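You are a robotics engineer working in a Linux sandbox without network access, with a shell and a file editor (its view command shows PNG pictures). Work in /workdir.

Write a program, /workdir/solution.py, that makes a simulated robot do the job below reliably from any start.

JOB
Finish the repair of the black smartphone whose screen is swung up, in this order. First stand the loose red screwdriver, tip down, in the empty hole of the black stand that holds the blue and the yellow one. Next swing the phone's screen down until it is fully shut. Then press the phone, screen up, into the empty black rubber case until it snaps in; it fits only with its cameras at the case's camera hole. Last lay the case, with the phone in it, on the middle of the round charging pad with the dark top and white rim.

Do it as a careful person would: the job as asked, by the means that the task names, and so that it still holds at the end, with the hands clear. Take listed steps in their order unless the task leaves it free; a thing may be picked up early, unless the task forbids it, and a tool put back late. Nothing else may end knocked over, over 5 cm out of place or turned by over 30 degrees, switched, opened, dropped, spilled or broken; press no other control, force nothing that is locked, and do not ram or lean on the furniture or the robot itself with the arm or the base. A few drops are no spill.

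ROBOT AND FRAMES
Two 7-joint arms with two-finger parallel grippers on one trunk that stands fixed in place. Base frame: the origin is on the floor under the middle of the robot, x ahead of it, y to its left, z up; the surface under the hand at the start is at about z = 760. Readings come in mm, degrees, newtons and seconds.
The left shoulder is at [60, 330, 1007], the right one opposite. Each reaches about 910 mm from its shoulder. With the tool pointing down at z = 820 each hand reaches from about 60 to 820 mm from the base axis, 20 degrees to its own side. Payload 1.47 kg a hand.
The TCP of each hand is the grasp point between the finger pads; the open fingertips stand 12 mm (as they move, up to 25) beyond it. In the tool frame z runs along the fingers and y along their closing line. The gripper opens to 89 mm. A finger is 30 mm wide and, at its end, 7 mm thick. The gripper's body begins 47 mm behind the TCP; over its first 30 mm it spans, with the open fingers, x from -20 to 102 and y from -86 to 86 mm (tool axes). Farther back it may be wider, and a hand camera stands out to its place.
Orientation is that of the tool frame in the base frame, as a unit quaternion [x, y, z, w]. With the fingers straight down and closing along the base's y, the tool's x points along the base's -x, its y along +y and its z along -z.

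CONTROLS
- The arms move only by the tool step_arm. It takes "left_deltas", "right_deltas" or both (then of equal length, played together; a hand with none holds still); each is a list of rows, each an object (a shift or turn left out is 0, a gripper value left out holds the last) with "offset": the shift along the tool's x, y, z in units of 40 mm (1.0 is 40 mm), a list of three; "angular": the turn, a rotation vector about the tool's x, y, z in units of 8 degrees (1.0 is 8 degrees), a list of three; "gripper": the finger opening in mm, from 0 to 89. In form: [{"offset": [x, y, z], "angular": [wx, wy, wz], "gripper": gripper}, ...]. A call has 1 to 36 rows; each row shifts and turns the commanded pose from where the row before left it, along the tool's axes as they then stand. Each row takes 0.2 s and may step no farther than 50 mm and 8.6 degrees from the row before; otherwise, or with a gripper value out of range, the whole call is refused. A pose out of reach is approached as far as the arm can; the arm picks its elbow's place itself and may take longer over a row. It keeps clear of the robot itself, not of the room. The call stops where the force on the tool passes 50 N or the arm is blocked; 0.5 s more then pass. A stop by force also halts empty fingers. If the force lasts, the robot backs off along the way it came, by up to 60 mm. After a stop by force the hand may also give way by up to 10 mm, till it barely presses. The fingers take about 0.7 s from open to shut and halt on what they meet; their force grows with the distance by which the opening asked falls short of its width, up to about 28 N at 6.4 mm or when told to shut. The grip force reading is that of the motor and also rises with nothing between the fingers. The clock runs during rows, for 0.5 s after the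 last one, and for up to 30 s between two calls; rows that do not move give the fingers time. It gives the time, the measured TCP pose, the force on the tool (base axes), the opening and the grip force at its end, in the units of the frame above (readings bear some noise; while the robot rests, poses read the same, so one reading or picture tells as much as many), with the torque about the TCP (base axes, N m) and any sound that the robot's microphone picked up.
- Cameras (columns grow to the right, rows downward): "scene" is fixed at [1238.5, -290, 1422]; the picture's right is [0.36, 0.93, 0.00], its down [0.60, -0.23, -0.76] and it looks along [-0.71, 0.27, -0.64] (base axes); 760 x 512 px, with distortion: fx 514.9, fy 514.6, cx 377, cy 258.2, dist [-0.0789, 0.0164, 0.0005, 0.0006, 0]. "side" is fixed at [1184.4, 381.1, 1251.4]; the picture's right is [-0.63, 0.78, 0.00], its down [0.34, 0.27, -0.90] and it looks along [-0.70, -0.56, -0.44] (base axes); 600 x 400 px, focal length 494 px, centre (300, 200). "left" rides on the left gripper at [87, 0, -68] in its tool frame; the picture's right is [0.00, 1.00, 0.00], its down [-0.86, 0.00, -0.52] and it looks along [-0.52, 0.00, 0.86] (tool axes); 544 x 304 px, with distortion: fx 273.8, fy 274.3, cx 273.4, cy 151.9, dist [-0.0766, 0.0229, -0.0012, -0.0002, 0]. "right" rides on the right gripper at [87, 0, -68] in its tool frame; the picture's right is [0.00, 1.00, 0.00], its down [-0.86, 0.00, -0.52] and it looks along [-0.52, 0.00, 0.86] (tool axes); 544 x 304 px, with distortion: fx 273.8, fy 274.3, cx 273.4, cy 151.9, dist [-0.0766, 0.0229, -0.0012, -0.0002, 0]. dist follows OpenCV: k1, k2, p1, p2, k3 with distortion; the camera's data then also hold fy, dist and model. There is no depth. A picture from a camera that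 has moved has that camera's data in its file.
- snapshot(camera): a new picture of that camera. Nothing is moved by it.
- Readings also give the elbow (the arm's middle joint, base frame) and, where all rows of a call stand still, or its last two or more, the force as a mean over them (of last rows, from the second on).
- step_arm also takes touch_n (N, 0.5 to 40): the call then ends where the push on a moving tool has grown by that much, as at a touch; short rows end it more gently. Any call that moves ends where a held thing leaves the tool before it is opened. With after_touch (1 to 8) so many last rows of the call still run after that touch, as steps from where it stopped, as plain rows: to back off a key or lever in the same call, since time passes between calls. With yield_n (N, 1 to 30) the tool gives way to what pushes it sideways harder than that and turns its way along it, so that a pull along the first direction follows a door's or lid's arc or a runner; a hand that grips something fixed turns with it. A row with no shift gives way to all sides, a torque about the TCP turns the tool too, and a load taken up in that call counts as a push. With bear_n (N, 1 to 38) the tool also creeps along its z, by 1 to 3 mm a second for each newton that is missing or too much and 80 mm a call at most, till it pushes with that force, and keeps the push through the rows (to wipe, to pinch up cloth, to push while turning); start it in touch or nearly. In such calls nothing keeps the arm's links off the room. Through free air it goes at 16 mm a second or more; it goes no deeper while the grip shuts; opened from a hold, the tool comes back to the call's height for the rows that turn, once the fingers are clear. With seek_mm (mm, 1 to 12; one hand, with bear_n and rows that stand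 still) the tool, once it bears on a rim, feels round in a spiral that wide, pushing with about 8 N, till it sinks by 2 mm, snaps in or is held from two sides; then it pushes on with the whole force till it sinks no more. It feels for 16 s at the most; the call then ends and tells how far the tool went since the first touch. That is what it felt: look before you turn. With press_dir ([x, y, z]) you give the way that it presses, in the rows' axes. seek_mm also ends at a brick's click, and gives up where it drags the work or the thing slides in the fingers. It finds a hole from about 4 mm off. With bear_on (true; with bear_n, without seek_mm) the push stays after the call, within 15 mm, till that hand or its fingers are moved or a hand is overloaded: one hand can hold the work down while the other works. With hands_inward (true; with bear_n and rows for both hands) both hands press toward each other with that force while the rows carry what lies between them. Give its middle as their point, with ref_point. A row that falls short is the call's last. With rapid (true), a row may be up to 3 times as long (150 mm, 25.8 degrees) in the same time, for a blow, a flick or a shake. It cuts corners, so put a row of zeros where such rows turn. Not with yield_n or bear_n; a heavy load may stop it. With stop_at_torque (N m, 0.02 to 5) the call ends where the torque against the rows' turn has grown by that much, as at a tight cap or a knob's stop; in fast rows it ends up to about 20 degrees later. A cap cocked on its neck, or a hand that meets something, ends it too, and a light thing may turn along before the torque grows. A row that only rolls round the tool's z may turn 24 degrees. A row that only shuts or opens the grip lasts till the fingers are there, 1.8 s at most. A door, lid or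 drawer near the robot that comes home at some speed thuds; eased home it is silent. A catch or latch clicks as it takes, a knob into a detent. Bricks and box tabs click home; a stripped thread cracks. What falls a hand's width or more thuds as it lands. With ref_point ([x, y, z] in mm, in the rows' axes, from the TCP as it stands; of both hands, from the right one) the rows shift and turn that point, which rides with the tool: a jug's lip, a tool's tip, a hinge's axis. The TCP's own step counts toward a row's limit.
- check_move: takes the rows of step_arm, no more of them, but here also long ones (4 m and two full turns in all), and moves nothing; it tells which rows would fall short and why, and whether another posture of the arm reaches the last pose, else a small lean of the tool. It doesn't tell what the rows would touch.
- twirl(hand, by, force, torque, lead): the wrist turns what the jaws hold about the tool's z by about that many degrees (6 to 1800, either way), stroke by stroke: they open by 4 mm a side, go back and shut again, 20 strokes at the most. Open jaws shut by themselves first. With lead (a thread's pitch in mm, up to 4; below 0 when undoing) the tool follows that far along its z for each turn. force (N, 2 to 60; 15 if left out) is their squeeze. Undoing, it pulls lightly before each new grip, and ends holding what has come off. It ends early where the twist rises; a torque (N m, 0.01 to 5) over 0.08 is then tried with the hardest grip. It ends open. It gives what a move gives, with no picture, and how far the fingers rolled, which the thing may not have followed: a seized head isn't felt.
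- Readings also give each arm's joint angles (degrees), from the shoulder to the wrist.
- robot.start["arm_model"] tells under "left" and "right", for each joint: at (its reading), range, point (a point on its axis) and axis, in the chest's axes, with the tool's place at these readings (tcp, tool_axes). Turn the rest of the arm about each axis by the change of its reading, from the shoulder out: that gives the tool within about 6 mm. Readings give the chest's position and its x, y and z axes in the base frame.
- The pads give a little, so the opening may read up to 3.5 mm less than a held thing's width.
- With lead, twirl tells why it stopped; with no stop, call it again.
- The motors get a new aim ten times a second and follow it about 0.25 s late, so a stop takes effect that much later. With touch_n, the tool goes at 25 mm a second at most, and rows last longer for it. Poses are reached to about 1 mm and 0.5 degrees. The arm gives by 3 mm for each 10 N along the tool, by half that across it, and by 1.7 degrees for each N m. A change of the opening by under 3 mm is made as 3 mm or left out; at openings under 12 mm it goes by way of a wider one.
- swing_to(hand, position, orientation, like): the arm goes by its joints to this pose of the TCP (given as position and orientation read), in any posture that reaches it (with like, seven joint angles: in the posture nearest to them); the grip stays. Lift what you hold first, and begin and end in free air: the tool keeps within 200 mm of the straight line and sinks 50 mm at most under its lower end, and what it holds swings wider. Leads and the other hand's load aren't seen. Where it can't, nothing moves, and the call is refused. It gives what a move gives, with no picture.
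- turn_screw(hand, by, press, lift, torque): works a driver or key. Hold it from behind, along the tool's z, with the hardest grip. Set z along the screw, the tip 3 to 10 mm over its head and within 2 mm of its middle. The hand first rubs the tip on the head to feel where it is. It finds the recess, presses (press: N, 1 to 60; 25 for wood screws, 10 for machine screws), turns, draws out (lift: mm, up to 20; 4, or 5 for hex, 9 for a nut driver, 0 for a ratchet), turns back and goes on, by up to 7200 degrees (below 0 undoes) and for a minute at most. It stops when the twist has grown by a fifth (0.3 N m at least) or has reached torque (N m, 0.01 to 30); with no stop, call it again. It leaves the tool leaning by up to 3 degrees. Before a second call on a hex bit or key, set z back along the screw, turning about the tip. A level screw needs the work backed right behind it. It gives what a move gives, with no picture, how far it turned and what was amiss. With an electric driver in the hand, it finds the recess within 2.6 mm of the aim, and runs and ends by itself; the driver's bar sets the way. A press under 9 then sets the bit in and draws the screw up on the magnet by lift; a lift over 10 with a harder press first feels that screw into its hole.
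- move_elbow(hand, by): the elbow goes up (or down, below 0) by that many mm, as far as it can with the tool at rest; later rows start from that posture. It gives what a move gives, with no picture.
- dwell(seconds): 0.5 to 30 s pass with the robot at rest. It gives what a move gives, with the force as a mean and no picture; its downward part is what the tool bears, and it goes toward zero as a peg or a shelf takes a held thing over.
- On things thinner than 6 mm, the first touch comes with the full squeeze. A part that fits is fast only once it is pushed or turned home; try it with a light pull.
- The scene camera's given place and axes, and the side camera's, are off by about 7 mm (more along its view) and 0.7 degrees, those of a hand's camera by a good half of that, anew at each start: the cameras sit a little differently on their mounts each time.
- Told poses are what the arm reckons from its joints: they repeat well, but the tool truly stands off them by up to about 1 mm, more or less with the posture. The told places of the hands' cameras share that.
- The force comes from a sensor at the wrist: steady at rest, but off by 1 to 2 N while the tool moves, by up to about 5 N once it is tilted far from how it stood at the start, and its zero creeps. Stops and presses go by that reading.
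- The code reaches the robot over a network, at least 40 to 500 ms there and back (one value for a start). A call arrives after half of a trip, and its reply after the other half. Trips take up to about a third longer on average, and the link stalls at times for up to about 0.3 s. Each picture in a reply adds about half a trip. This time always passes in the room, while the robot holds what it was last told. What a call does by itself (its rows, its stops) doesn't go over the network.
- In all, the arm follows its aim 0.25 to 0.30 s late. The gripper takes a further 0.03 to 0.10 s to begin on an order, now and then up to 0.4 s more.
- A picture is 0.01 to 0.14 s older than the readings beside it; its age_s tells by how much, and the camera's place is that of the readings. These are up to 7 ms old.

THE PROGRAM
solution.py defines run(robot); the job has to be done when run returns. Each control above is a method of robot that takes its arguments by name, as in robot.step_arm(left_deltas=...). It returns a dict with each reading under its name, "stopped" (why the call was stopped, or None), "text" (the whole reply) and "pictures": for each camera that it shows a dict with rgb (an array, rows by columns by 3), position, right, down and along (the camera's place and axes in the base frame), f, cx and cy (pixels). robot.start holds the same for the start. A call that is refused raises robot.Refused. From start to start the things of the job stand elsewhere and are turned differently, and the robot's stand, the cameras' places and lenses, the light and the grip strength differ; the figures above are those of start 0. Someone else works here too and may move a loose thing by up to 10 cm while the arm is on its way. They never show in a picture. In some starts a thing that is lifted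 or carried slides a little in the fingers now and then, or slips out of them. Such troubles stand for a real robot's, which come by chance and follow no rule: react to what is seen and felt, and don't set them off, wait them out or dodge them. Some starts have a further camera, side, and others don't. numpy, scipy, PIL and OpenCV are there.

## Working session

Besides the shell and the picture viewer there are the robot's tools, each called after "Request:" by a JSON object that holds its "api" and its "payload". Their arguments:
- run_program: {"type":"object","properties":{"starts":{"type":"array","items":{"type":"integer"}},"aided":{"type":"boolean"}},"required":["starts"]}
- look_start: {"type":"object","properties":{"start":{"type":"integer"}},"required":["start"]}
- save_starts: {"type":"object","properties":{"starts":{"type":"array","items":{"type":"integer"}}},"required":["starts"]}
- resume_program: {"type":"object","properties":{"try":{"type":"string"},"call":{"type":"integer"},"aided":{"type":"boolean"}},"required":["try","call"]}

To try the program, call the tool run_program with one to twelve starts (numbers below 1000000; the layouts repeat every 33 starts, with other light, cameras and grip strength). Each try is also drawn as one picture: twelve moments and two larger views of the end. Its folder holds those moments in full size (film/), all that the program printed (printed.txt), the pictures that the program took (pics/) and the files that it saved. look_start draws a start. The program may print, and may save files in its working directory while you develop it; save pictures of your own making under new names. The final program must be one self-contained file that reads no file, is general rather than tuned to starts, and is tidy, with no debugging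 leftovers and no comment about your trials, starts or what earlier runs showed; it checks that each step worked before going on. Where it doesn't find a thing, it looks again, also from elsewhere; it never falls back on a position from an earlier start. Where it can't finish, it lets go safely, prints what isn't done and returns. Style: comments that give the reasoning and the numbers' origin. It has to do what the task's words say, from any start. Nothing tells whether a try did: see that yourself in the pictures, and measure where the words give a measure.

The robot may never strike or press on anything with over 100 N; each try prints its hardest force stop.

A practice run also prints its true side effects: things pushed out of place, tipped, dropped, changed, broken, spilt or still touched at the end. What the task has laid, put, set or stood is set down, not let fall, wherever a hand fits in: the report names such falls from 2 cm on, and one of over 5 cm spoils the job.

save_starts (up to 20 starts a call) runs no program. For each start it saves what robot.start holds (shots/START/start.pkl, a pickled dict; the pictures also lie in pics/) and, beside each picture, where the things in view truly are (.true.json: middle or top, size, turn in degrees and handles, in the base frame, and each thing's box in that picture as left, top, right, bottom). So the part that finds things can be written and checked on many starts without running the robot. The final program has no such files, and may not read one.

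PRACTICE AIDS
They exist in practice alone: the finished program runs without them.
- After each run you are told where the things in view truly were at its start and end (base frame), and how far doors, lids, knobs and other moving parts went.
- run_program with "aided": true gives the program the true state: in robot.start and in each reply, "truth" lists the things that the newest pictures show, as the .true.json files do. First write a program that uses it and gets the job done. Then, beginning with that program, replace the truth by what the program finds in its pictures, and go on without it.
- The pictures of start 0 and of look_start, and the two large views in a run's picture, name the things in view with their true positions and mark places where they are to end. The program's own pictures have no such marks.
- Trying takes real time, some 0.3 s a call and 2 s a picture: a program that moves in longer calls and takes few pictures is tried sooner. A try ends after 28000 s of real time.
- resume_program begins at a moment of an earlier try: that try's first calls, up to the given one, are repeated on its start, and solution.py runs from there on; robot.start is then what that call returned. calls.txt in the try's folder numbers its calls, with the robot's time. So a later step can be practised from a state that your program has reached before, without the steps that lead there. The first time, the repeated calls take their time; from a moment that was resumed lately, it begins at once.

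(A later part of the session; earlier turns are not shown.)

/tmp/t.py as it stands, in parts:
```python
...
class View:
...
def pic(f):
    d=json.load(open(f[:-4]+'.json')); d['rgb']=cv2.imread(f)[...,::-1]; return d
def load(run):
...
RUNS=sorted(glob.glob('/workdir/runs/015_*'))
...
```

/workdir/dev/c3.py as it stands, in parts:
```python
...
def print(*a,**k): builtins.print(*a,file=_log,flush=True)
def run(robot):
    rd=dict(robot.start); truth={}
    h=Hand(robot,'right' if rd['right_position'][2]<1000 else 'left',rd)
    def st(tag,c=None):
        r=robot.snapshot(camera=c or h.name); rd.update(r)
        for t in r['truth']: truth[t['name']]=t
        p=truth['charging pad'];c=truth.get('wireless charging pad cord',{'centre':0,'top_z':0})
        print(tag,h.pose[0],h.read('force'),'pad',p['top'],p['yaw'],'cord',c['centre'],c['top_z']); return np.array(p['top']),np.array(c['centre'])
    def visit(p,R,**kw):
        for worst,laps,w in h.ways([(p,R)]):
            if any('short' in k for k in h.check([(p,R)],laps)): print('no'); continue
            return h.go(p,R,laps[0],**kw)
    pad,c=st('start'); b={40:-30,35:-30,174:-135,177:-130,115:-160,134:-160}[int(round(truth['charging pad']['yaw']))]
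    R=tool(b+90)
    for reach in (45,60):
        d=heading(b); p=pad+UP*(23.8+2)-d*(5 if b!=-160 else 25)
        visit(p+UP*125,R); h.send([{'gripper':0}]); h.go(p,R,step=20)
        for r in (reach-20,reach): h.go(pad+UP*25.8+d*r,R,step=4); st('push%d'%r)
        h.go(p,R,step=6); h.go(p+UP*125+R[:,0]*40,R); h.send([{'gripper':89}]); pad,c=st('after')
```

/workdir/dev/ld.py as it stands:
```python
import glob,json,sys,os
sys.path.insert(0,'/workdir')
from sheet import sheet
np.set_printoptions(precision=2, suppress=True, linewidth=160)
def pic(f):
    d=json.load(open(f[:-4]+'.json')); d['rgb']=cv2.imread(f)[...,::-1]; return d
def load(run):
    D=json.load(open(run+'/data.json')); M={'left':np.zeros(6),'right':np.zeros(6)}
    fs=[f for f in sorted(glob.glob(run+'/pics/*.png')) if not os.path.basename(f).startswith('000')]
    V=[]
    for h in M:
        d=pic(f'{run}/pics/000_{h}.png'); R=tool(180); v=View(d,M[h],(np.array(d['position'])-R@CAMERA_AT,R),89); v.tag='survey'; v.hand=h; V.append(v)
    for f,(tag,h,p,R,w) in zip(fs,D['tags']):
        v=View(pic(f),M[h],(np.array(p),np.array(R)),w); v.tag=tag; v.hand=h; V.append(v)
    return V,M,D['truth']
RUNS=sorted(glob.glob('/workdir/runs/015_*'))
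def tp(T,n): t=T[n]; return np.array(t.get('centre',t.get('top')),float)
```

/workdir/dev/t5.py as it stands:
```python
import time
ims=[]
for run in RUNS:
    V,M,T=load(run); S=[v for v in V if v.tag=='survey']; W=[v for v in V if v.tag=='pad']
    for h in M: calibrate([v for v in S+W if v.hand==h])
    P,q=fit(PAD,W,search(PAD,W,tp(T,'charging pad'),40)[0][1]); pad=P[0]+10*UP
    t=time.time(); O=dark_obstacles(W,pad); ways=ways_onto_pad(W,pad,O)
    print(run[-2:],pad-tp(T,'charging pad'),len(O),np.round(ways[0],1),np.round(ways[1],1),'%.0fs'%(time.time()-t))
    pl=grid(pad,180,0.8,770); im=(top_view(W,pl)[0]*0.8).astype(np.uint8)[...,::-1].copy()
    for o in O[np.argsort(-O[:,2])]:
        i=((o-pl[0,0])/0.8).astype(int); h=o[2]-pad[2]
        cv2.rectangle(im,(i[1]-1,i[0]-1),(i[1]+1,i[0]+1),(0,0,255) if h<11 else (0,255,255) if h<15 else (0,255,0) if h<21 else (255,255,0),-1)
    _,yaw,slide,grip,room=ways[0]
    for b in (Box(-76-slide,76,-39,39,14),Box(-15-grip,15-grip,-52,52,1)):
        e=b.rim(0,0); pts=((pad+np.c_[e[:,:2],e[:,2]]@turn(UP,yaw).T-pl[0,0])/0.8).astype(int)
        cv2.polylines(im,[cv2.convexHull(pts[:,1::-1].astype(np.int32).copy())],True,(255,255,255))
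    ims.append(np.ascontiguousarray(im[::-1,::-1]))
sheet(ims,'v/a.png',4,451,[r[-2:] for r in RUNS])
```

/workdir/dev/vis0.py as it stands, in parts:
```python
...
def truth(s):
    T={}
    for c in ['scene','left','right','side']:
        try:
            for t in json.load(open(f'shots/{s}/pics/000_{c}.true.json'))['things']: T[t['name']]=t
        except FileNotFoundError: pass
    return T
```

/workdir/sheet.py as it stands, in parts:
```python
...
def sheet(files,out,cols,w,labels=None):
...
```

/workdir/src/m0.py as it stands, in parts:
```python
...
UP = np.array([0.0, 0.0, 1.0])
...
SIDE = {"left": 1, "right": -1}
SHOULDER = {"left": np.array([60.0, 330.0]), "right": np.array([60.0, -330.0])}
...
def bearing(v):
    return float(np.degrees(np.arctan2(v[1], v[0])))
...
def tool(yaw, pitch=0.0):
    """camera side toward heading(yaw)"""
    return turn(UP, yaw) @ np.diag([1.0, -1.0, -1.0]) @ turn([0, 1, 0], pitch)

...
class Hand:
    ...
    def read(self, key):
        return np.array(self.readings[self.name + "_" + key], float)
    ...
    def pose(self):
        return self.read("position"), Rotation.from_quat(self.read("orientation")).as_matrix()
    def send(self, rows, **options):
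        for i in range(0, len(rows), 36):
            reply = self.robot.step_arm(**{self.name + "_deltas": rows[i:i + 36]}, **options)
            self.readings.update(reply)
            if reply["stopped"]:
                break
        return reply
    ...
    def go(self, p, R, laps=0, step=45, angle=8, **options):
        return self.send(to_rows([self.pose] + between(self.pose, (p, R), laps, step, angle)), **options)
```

View /workdir/v/a.png

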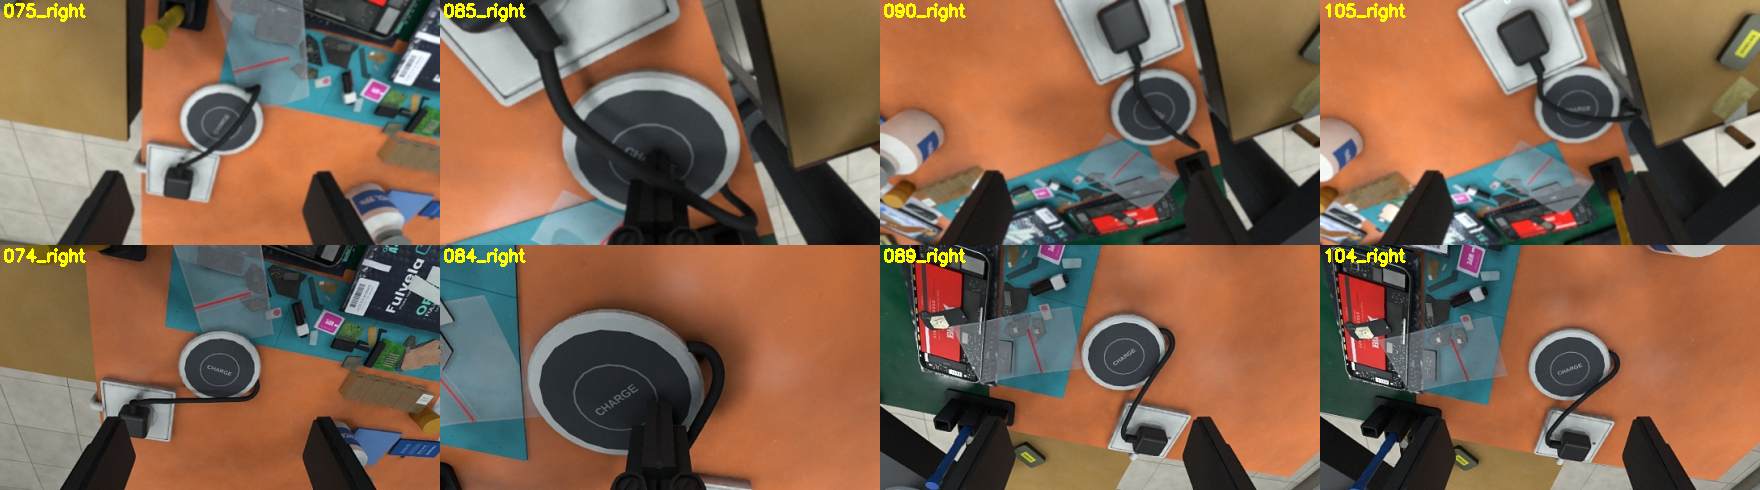

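```bash
cd /workdir; python3 - <<'E'
s=open('dev/c3.py').read()
a=s.index("    pad,c=st('start')")
s=s[:a]+'''    pad,c=st('start'); b,sg={40:(-30,-1),35:(-30,-1),174:(-135,1),177:(-130,1),144:(-165,1)}[int(round(truth['charging pad']['yaw']))]
    R=tool(b+180); p=pad+UP*23.5
    visit(p+UP*125,R); h.send([{'gripper':40}]); h.go(p+UP*8,R,step=20); h.go(p-UP*4,R,step=1,touch_n=3); st('touch')
    r=h.send([{}]*3+[{'angular':[0,0,-sg*2.5/8]}]*10,bear_n=6); print(r['stopped']); st('twisted')
    h.go(p+UP*125,h.pose[1]); h.send([{'gripper':89}]); tags=[]
    az=bearing(pad[:2]-SHOULDER[h.name])
    for dy in (135,45,-45,-135):
        R=tool(az+dy*SIDE[h.name]); visit(pad+UP*150+R[:,0]*45,R); st('look'); tags.append(('pad',h.name,h.pose[0].tolist(),h.pose[1].tolist(),89))
    json.dump({'truth':truth,'tags':tags},open('data.json','w'))
'''
open('dev/c3.py','w').write(s)
E
cat src/m0.py dev/c3.py > solution.py
python3 - <<'E'
s=open('/workdir/dev/t5.py').read()
s=s.replace("for run in RUNS:","for run2 in sys.argv[1:]:\n    run='runs/015_'+run2.split('_')[-1]")
s=s.replace("    P,q=fit","""    D=json.load(open(run2+'/data.json')); T=D['truth']; fs=sorted(glob.glob(run2+'/pics/*.png'))[-4:]
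    W=[View(pic(f),M[h],(np.array(p),np.array(R)),w) for f,(tag,h,p,R,w) in zip(fs,D['tags'])]
    P,q=fit""").replace("sheet(ims,'v/a.png',4,451,[r[-2:] for r in RUNS])","sheet(ims,'v/a.png',len(ims),451,sys.argv[1:])")
open('/workdir/dev/t6.py','w').write(s)
E
```

```text
(no output)
```

Request:
{"api": "resume_program", "payload": {"try": "015_start21", "call": 63, "aided": true}}

```text
start 21: the program ran to its end; ended at 95 s after 23 calls; force stops 0; side effects: none; picture: runs/018_start21/film.png
truly, at the start (base frame, mm): red precision screwdriver middle [573.0, 205.0, 766.0], turned -135.0 degrees; front driver stand hole top [404.0, -178.0, 764.0], turned -135.0 degrees; phone screen middle [530.0, 52.0, 804.0], turned to 95.0 degrees (shut 0.0, open 115.0); black phone case middle [314.0, -41.0, 765.0], turned 56.0 degrees; charging pad top [603.0, -219.0, 770.0], turned 35.0 degrees; yellow precision screwdriver middle [447.0, -218.0, 819.0], turned -135.0 degrees; blue precision screwdriver middle [428.0, -198.0, 819.0], turned -135.0 degrees; clear zip bag middle [530.0, -162.0, 766.0], its own corners [[484.0, -108.0, 775.0], [461.0, -178.0, 769.0], [575.0, -217.0, 760.0], [601.0, -147.0, 762.0]], 100% lying open; grey loudspeaker middle [509.0, -155.0, 763.0], turned -135.0 degrees; black driver stand middle [424.0, -198.0, 781.0], turned -135.0 degrees; black speaker module middle [490.0, -87.0, 772.0], turned 163.0 degrees; black sub board middle [544.0, -133.0, 762.0], turned -135.0 degrees; opened phone middle [493.0, -92.0, 767.0], turned -139.0 degrees; grey earpiece flex middle [561.0, -150.0, 762.0], turned -135.0 degrees; red phone battery middle [486.0, -84.0, 768.0], turned -139.0 degrees; flat screen pouch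 middle [494.0, -91.0, 762.0], turned -134.0 degrees
truly, at the end (base frame, mm): red precision screwdriver middle [573.0, 205.0, 766.0], turned -135.0 degrees; front driver stand hole top [404.0, -178.0, 764.0], turned -135.0 degrees; phone screen middle [530.0, 52.0, 804.0], turned to 95.0 degrees (shut 0.0, open 115.0); black phone case middle [314.0, -41.0, 765.0], turned 56.0 degrees; charging pad top [603.0, -219.0, 770.0], turned 35.0 degrees; yellow precision screwdriver middle [447.0, -218.0, 819.0], turned -135.0 degrees; wireless charging pad cord middle [616.0, -255.0, 782.0]; clear zip bag middle [530.0, -161.0, 766.0], its own corners [[485.0, -107.0, 775.0], [460.0, -176.0, 769.0], [575.0, -217.0, 761.0], [601.0, -147.0, 762.0]], 100% lying open; wireless charging pad middle [603.0, -219.0, 765.0], turned 35.0 degrees; grey earpiece flex middle [561.0, -150.0, 762.0], turned -135.0 degrees; blue precision screwdriver middle [428.0, -198.0, 819.0], turned -135.0 degrees; small chip card middle [581.0, -137.0, 762.0], turned -135.0 degrees; black sub board middle [544.0, -133.0, 762.0], turned -135.0 degrees; grey loudspeaker middle [509.0, -155.0, 763.0], turned -135.0 degrees; black test plug middle [600.0, -117.0, 766.0], turned 170.0 degrees; black charging port board middle [558.0, -115.0, 762.0], turned -135.0 degrees
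truly, parts that move: phone screen turns from 0 (shut) to 115 (open) degrees: 95 at the start, 95 to 95 on the way, 95 at the end; alcohol pump dish slides from 0 (shut) to 6 (open) mm: -0 at the start, -0 to -0 on the way, -0 at the end
```

Request:
{"api": "resume_program", "payload": {"try": "015_start15", "call": 61, "aided": true}}

```text
start 15: the program ran to its end; ended at 116 s after 23 calls; force stops 0; side effects: none; picture: runs/019_start15/film.png
truly, at the start (base frame, mm): red precision screwdriver middle [310.0, 350.0, 766.0], turned -90.0 degrees; front driver stand hole top [462.0, -40.0, 764.0], turned -90.0 degrees; phone screen middle [388.0, 211.0, 804.0], turned to 95.0 degrees (shut 0.0, open 115.0); black phone case middle [298.0, 9.0, 765.0], turned -72.0 degrees; charging pad top [632.0, 70.0, 770.0], turned 174.0 degrees; blue precision screwdriver middle [492.0, -38.0, 819.0], turned -90.0 degrees; yellow precision screwdriver middle [520.0, -38.0, 819.0], turned -90.0 degrees; black driver stand middle [490.0, -40.0, 781.0], turned -90.0 degrees; black speaker module middle [458.0, 85.0, 772.0], turned -152.0 degrees; red phone battery middle [453.0, 84.0, 768.0], turned -94.0 degrees; opened phone middle [464.0, 83.0, 767.0], turned -94.0 degrees; grey loudspeaker middle [520.0, 50.0, 763.0], turned -90.0 degrees; black card tray middle [482.0, 413.0, 772.0], turned -19.0 degrees; flat screen pouch middle [464.0, 84.0, 762.0], turned -89.0 degrees; clear zip bag middle [540.0, 57.0, 765.0], its own corners [[469.0, 61.0, 775.0], [502.0, -4.0, 767.0], [612.0, 52.0, 761.0], [578.0, 118.0, 763.0]], 100% lying open; white paper slip middle [461.0, 420.0, 760.0], its own corners [[424.0, 491.0, 760.0], [413.0,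 356.0, 760.0], [497.0, 349.0, 760.0], [508.0, 485.0, 760.0]], 100% lying open
truly, at the end (base frame, mm): red precision screwdriver middle [310.0, 350.0, 766.0], turned -90.0 degrees; front driver stand hole top [462.0, -40.0, 764.0], turned -90.0 degrees; phone screen middle [388.0, 211.0, 804.0], turned to 95.0 degrees (shut 0.0, open 115.0); black phone case middle [298.0, 9.0, 765.0], turned -72.0 degrees; charging pad top [631.0, 69.0, 770.0], turned 174.0 degrees; wireless charging pad cord middle [625.0, 30.0, 785.0]; yellow precision screwdriver middle [520.0, -38.0, 819.0], turned -90.0 degrees; wireless charging pad middle [631.0, 69.0, 765.0], turned 174.0 degrees; blue precision screwdriver middle [492.0, -38.0, 819.0], turned -90.0 degrees; clear zip bag middle [540.0, 56.0, 765.0], its own corners [[468.0, 61.0, 774.0], [502.0, -5.0, 767.0], [611.0, 52.0, 761.0], [577.0, 117.0, 762.0]], 100% lying open; grey earpiece flex middle [553.0, 90.0, 762.0], turned -90.0 degrees; grey loudspeaker middle [519.0, 50.0, 763.0], turned -90.0 degrees; small chip card middle [558.0, 113.0, 762.0], turned -90.0 degrees; black sub board middle [529.0, 90.0, 762.0], turned -90.0 degrees; black test plug middle [557.0, 142.0, 766.0], turned -145.0 degrees; black charging port board middle [526.0, 114.0, 762.0], turned -90.0 degrees
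truly, parts that move: phone screen turns from 0 (shut) to 115 (open) degrees: 95 at the start, 95 to 95 on the way, 95 at the end; battery connector turns from 0 (shut) to 45 (open) degrees: 0 at the start, 0 to 0 on the way, 0 at the end; screen connector turns from 0 (shut) to 45 (open) degrees: 0 at the start, 0 to 0 on the way, 0 at the end; right mouse button slides from 0 (shut) to 1 (open) mm: -0 at the start, -0 to -0 on the way, -0 at the end; left mouse button slides from 0 (shut) to 1 (open) mm: -0 at the start, -0 to -0 on the way, -0 at the end; microscope head slides from 0 (shut) to 50 (open) mm: -0 at the start, -0 to -0 on the way, -0 at the end; mouse wheel turns from 0 (shut) to 360 (open) degrees: -0 at the start, -0 to -0 on the way, -0 at the end; alcohol pump dish slides from 0 (shut) to 6 (open) mm: -0 at the start, -0 to -0 on the way, -0 at the end
```

Request:
{"api": "resume_program", "payload": {"try": "015_start0", "call": 63, "aided": true}}

```text
start 0: the program ran to its end; ended at 113 s after 23 calls; force stops 0; side effects: none; picture: runs/020_start0/film.png
truly, at the start (base frame, mm): red precision screwdriver middle [643.0, 205.0, 766.0], turned -135.0 degrees; front driver stand hole top [475.0, -178.0, 764.0], turned -135.0 degrees; phone screen middle [600.0, 52.0, 804.0], turned to 95.0 degrees (shut 0.0, open 115.0); black phone case middle [418.0, -40.0, 765.0], turned -94.0 degrees; charging pad top [676.0, -218.0, 770.0], turned 144.0 degrees; blue precision screwdriver middle [498.0, -198.0, 819.0], turned -135.0 degrees; yellow precision screwdriver middle [518.0, -218.0, 819.0], turned -135.0 degrees; black driver stand middle [495.0, -198.0, 781.0], turned -135.0 degrees; black speaker module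 middle [560.0, -87.0, 772.0], turned 163.0 degrees; grey loudspeaker middle [579.0, -155.0, 763.0], turned -135.0 degrees; red phone battery middle [557.0, -84.0, 768.0], turned -139.0 degrees; opened phone middle [564.0, -92.0, 767.0], turned -139.0 degrees; flat screen pouch middle [564.0, -91.0, 762.0], turned -134.0 degrees; clear zip bag middle [598.0, -166.0, 765.0], its own corners [[550.0, -114.0, 775.0], [528.0, -184.0, 767.0], [647.0, -219.0, 761.0], [668.0, -148.0, 762.0]], 100% lying open; wireless charging pad cord middle [632.0, -247.0, 782.0]; black sub board middle [614.0, -133.0, 762.0], turned -135.0 degrees
truly, at the end (base frame, mm): red precision screwdriver middle [643.0, 205.0, 766.0], turned -135.0 degrees; front driver stand hole top [475.0, -178.0, 764.0], turned -135.0 degrees; phone screen middle [600.0, 52.0, 804.0], turned to 95.0 degrees (shut 0.0, open 115.0); black phone case middle [418.0, -40.0, 765.0], turned -94.0 degrees; charging pad top [676.0, -218.0, 770.0], turned 144.0 degrees; wireless charging pad cord middle [632.0, -247.0, 782.0]; yellow precision screwdriver middle [518.0, -218.0, 819.0], turned -135.0 degrees; wireless charging pad middle [676.0, -218.0, 765.0], turned 144.0 degrees; clear zip bag middle [598.0, -166.0, 765.0], its own corners [[549.0, -114.0, 774.0], [528.0, -184.0, 767.0], [646.0, -219.0, 761.0], [667.0, -148.0, 762.0]], 100% lying open; grey earpiece flex middle [631.0, -150.0, 762.0], turned -135.0 degrees; blue precision screwdriver middle [498.0, -198.0, 819.0], turned -135.0 degrees; small chip card middle [651.0, -137.0, 762.0], turned -136.0 degrees; black sub board middle [614.0, -133.0, 762.0], turned -135.0 degrees; grey loudspeaker middle [579.0, -155.0, 763.0], turned -135.0 degrees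; black test plug middle [671.0, -117.0, 766.0], turned 170.0 degrees; black charging port board middle [629.0, -115.0, 762.0], turned -135.0 degrees
truly, parts that move: phone screen turns from 0 (shut) to 115 (open) degrees: 95 at the start, 95 to 95 on the way, 95 at the end; battery connector turns from 0 (shut) to 45 (open) degrees: 0 at the start, 0 to 0 on the way, 0 at the end; screen connector turns from 0 (shut) to 45 (open) degrees: 0 at the start, 0 to 0 on the way, 0 at the end; right mouse button slides from 0 (shut) to 1 (open) mm: -0 at the start, -0 to -0 on the way, -0 at the end; alcohol pump dish slides from 0 (shut) to 6 (open) mm: -0 at the start, -0 to -0 on the way, -0 at the end
```

```bash
cd /workdir; for R in $(ls -dt runs/* | head -3); do sed -n '1,5p' $R/log.txt | sed 's/\.0\b//g'; done; cat src/m0.py src/v0.py src/v1.py src/v2.py dev/ld.py dev/t6.py > /tmp/t.py; python3 /tmp/t.py $(ls -dt runs/* | head -3)
```

```text
start [ 639.2 -191.9  921. ] [0.2 0.3 0.2] pad [676, -218, 770] 144 cord [632, -247, 782] 791
touch [ 675.6 -216.8  793.4] [-0.1 -0.2  1.5] pad [676, -218, 770] 144 cord [632, -247, 782] 791
None
twisted [ 676.8 -217.   793.6] [0.8 1.2 5.3] pad [675, -219, 770] 145 cord [632, -247, 782] 791
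look [ 650.5 -254.6  919. ] [-0.3  0.1  0.3] pad [676, -218, 770] 144 cord [632, -247, 782] 791
start [589.2  54.8 919.9] [0.1 0.  0.1] pad [632, 70, 770] 174 cord [626, 31, 785] 791
touch [632.8  70.3 794.6] [0.  0.4 1.2] pad [632, 70, 770] 174 cord [626, 31, 785] 791
None
twisted [634.   70.8 794.2] [0.9 2.9 6.6] pad [632, 69, 770] 174 cord [626, 30, 785] 792
look [616.3 112.  919.2] [0.6 0.2 0. ] pad [631, 69, 770] 174 cord [625, 30, 785] 791
start [ 565.1 -194.6  920. ] [ 0.3  0.1 -0.5] pad [603, -219, 770] 35 cord [617, -255, 782] 791
touch [ 602.5 -218.4  794.4] [ 0.  -0.3  0.1] pad [603, -219, 770] 35 cord [617, -255, 782] 791
None
twisted [ 604.5 -221.5  794.3] [ 1.7 -2.6  5.8] pad [603, -219, 770] 35 cord [617, -255, 782] 791
look [ 578.2 -257.2  917.4] [0.1 0.2 0.1] pad [603, -219, 770] 35 cord [616, -255, 782] 791
t0 [-1.66 -1.22 -3.21] 2100 [ -5.2 180.   30.    5.    0. ] [ -5.3 190.   30.    5.    0. ] 1s
15 [ 0.24 -1.02 -0.66] 7153 [ -5.8 230.   60.    5.    0. ] [ -5.8 220.   60.    5.    0. ] 1s
21 [-0.72  0.52 -0.71] 3486 [-11.4 330.   60.    5.   -1.3] [-12.1 330.   60.   18.   -1.3] 1s
```

View /workdir/v/a.png

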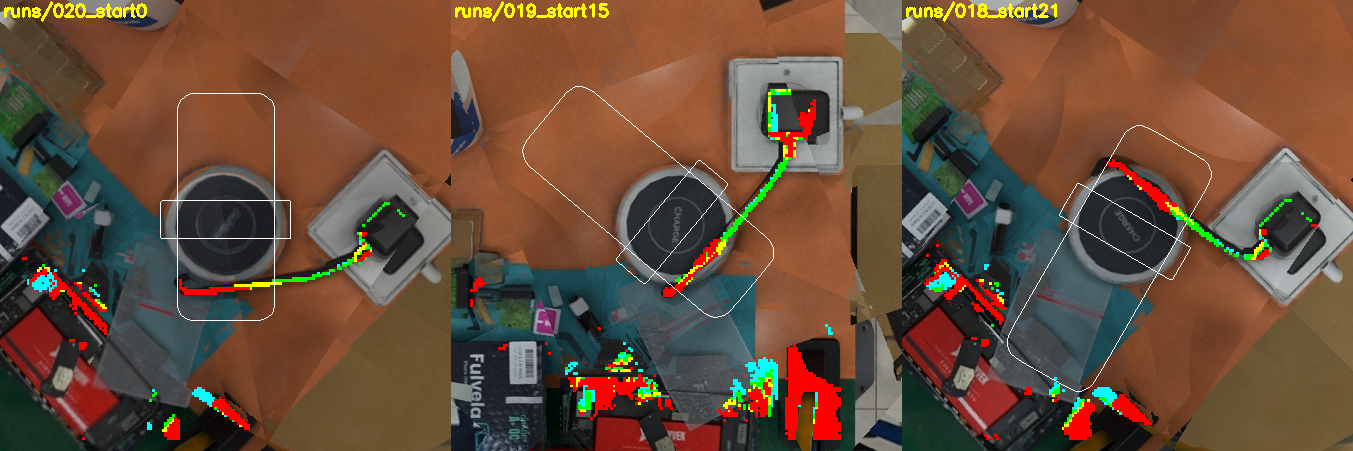

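```bash
cd /workdir; wc -l src/*.py dev/*.py; cat src/m0.py src/v0.py
```

```text
   81 src/m0.py
   97 src/v0.py
  137 src/v1.py
   34 src/v2.py
   45 dev/c1.py
   24 dev/c2.py
   25 dev/c3.py
   19 dev/com.py
   25 dev/e1.py
   41 dev/e2.py
   27 dev/e3.py
   41 dev/e4.py
   21 dev/e5.py
   38 dev/kin0.py
   17 dev/ld.py
   72 dev/lib0.py
   13 dev/t1.py
   11 dev/t2.py
   13 dev/t3.py
   16 dev/t4.py
   18 dev/t5.py
   21 dev/t6.py
   20 dev/t_kin.py
   17 dev/vis0.py
  873 total
import itertools
import cv2
import numpy as np
from scipy.spatial.transform import Rotation

UP = np.array([0.0, 0.0, 1.0])
TABLE = 760.0
CRUISE = TABLE + 160
CAMERA_AT = np.array([87.0, 0.0, -68.0])
CAMERA_LEAN = 31.2
SIDE = {"left": 1, "right": -1}
SHOULDER = {"left": np.array([60.0, 330.0]), "right": np.array([60.0, -330.0])}

def unit(v):
    return np.asarray(v, float) / np.linalg.norm(v)
def turn(axis, degrees):
    return Rotation.from_rotvec(unit(axis) * degrees, degrees=True).as_matrix()
def heading(degrees):
    return np.array([np.cos(np.radians(degrees)), np.sin(np.radians(degrees)), 0.0])
def bearing(v):
    return float(np.degrees(np.arctan2(v[1], v[0])))
def wrap(degrees):
    return (degrees + 180) % 360 - 180
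def tool(yaw, pitch=0.0):
    """camera side toward heading(yaw)"""
    return turn(UP, yaw) @ np.diag([1.0, -1.0, -1.0]) @ turn([0, 1, 0], pitch)

def swing_and_roll(Ra, Rb):
    axis = np.cross(Ra[:, 2], Rb[:, 2])
    swing = axis / (np.linalg.norm(axis) + 1e-12) * np.degrees(np.arctan2(np.linalg.norm(axis), Ra[:, 2] @ Rb[:, 2]))
    rest = (Rotation.from_rotvec(swing, degrees=True).as_matrix() @ Ra).T @ Rb
    return swing, bearing(rest[:, 0])

def between(a, b, laps, step, angle):
    (pa, Ra), (pb, Rb) = a, b
    swing, roll = swing_and_roll(Ra, Rb)
    roll += 360 * laps
    n = int(max(np.linalg.norm(pb - pa) / step, np.hypot(np.linalg.norm(swing), roll) / angle)) + 1
    return [(pa + (pb - pa) * t, Rotation.from_rotvec(swing * t, degrees=True).as_matrix() @ Ra @ turn(UP, roll * t))
            for t in np.arange(1, n + 1) / n]

def to_rows(poses):
    return [{"offset": (Ra.T @ (pb - pa) / 40).tolist(),
             "angular": (Rotation.from_matrix(Ra.T @ Rb).as_rotvec(degrees=True) / 8).tolist()}
            for (pa, Ra), (pb, Rb) in zip(poses, poses[1:])]

class Hand:
    def __init__(self, robot, name, readings):
        self.robot, self.name, self.readings = robot, name, readings
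    def read(self, key):
        return np.array(self.readings[self.name + "_" + key], float)
    @property
    def pose(self):
        return self.read("position"), Rotation.from_quat(self.read("orientation")).as_matrix()
    def send(self, rows, **options):
        for i in range(0, len(rows), 36):
            reply = self.robot.step_arm(**{self.name + "_deltas": rows[i:i + 36]}, **options)
            self.readings.update(reply)
            if reply["stopped"]:
                break
        return reply
    def ways(self, poses):
        a, wrist, options = self.pose, -SIDE[self.name] * self.read("joint angles")[6], []
        for b in poses:
            swept = wrap(bearing(b[0][:2] - SHOULDER[self.name]) - bearing(a[0][:2] - SHOULDER[self.name]))
            options.append(swing_and_roll(a[1], b[1])[1] + swept)
            a = b
        found = [(0.0, wrist, [])]
        for change in options:
            found = [(max(worst, abs(w + change + 360 * k)), w + change + 360 * k, laps + [k])
                     for worst, w, laps in found for k in (0, -1, 1)
                     if abs(w + change + 360 * k) < 215 and (k == 0 or abs(change) > 10)]
        return sorted((worst, laps, w) for worst, w, laps in found)
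    def check(self, poses, laps):
        path = [self.pose]
        for b, k in zip(poses, laps):
            path += between(path[-1], b, k, 400, 60)
        reply = self.robot.check_move(**{self.name + "_deltas": to_rows(path)})
        return reply
    def go(self, p, R, laps=0, step=45, angle=8, **options):
        return self.send(to_rows([self.pose] + between(self.pose, (p, R), laps, step, angle)), **options)
from scipy.optimize import least_squares
from scipy import ndimage

def fingertip(opening):
    return float(np.interp(opening, [0, 12, 30, 50, 72, 80, 89], [23.8, 24.8, 24.5, 22.4, 17.6, 15.2, 11.6]))

class View:
    def __init__(self, picture, mount, tool_pose=None, opening=0.0):
        self.rgb = np.asarray(picture["rgb"], np.float32)
        self.told_place = np.array(picture["position"], float)
        self.told_axes = np.array([picture["right"], picture["down"], picture["along"]], float).T
        self.focal = np.array([picture["f"], picture.get("fy", picture["f"])])
        self.centre = np.array([picture["cx"], picture["cy"]])
        self.dist = picture.get("dist", [0] * 5)
        self.mount, self.tool_pose = mount, tool_pose
        self.clear = np.ones(self.rgb.shape[:2], np.uint8)
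        if tool_pose is not None:
            for side in (-1, 1):
                self.hide([(x, side * (opening / 2 + y), fingertip(opening) + z) for x in (-17, 17)
                           for y, z in ((-2, 2), (9, 2), (-2, -45), (13, -18), (26, -45))])
    def hide(self, corners):
        p, R = self.tool_pose
        outline = self.pixels(p + np.array(corners, float) @ R.T)[0]
        cv2.fillConvexPoly(self.clear, cv2.convexHull(outline.round().astype(np.int32)), 0)
    @property
    def place(self):
        return self.told_place + self.told_axes @ self.mount[:3]
    @property
    def axes(self):
        return self.told_axes @ Rotation.from_rotvec(self.mount[3:], degrees=True).as_matrix()
    def pixels(self, points):
        local = (np.asarray(points) - self.place) @ self.axes
        depth = np.maximum(local[..., 2], 1.0)
        x, y = np.clip(local[..., 0] / depth, -1.4, 1.4), np.clip(local[..., 1] / depth, -1.4, 1.4)
        k1, k2, p1, p2, k3 = self.dist
        r2 = x * x + y * y
        radial = 1 + r2 * (k1 + r2 * (k2 + r2 * k3))
        bent = np.stack([x * radial + 2 * p1 * x * y + p2 * (r2 + 2 * x * x),
                         y * radial + 2 * p2 * x * y + p1 * (r2 + 2 * y * y)], -1)
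        return bent * self.focal + self.centre, depth
    def sample(self, pixels, image=None):
        pixels = np.asarray(pixels, np.float32)
        seen = cv2.remap(self.clear[:-1, :-1], pixels, None, cv2.INTER_NEAREST) > 0
        return cv2.remap(self.rgb if image is None else image, pixels, None, cv2.INTER_LINEAR, borderMode=cv2.BORDER_REPLICATE), seen
    def colours(self, points, image=None):
        return self.sample(self.pixels(points)[0], image)

def grid(centre, half, step, z):
    x, y = (np.arange(-h, h + step / 2, step) + c for c, h in zip(centre, np.broadcast_to(half, 2)))
    return np.stack(np.meshgrid(x, y, [z], indexing="ij"), -1)[:, :, 0]

def calibrate(views):
    mount = views[0].mount
    plane = grid(np.mean([v.place for v in views], axis=0), 450, 1.3, TABLE + 4)
    flats = []
    for view in views:
        colour, seen = view.colours(plane)
        grey = np.log(colour.sum(2) + 40)
        grey -= cv2.GaussianBlur(grey, None, 5)
        seen &= np.linalg.norm(plane - view.place, axis=2) < 600
        flats.append((np.clip(128 + 150 * grey, 0, 255).astype(np.uint8), cv2.erode(seen.astype(np.uint8), np.ones((17, 17)))))
    pairs = []
    for (a, (flat_a, seen_a)), (b, (flat_b, seen_b)) in itertools.combinations(zip(views, flats), 2):
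        here = cv2.goodFeaturesToTrack(flat_a, 250, 0.05, 8, mask=seen_a & seen_b, blockSize=7)
        if here is None or np.linalg.norm(a.place - b.place) < 40:
            continue
        there = cv2.calcOpticalFlowPyrLK(flat_a, flat_b, here, None, winSize=(15, 15), maxLevel=2)[0]
        back = cv2.calcOpticalFlowPyrLK(flat_b, flat_a, there, None, winSize=(15, 15), maxLevel=2)[0]
        good = (np.linalg.norm(back - here, axis=2)[:, 0] < 0.3) & (np.linalg.norm(there - here, axis=2)[:, 0] < 15)
        rays = [(plane[0, 0] + 1.3 * np.c_[spots[good, 0, ::-1], np.zeros(good.sum())] - v.place) @ v.axes
                for v, spots in ((a, here), (b, there))]
        pairs.append((a, b, *rays))
    def misses(guess):
        mount[:] = guess
        gaps = [guess / [4, 4, 4, 0.4, 0.4, 0.4] * 0.5]
        for a, b, ray_a, ray_b in pairs:
            across = np.cross(ray_a @ a.axes.T, ray_b @ b.axes.T)
            gaps.append(across @ (b.place - a.place) / np.linalg.norm(across, axis=1))
        return np.concatenate(gaps)
    for scale in (2.0, 0.4):
        fit = least_squares(misses, mount.copy(), loss="cauchy", f_scale=scale, x_scale=[4, 4, 4, 0.4, 0.4, 0.4])
        mount[:] = fit.x
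    return fit, pairs

def top_view(views, plane):
    colours, weights = [], []
    for view in views:
        colour, seen = view.colours(plane)
        ray = view.place - plane
        reach = np.linalg.norm(ray, axis=2)
        colours.append(colour)
        weights.append(seen * (ray[..., 2] / reach) ** 4 / reach + 1e-12)
    colours, weights = np.array(colours), np.array(weights)
    order = np.argsort(colours.sum(3), axis=0)
    below = np.cumsum(np.take_along_axis(weights, order, 0), axis=0)
    middle = np.take_along_axis(order, (below < below[-1] / 2).sum(0, keepdims=True), 0)
    return np.take_along_axis(colours, middle[..., None], 0)[0], below[-1] > 1e-8
```

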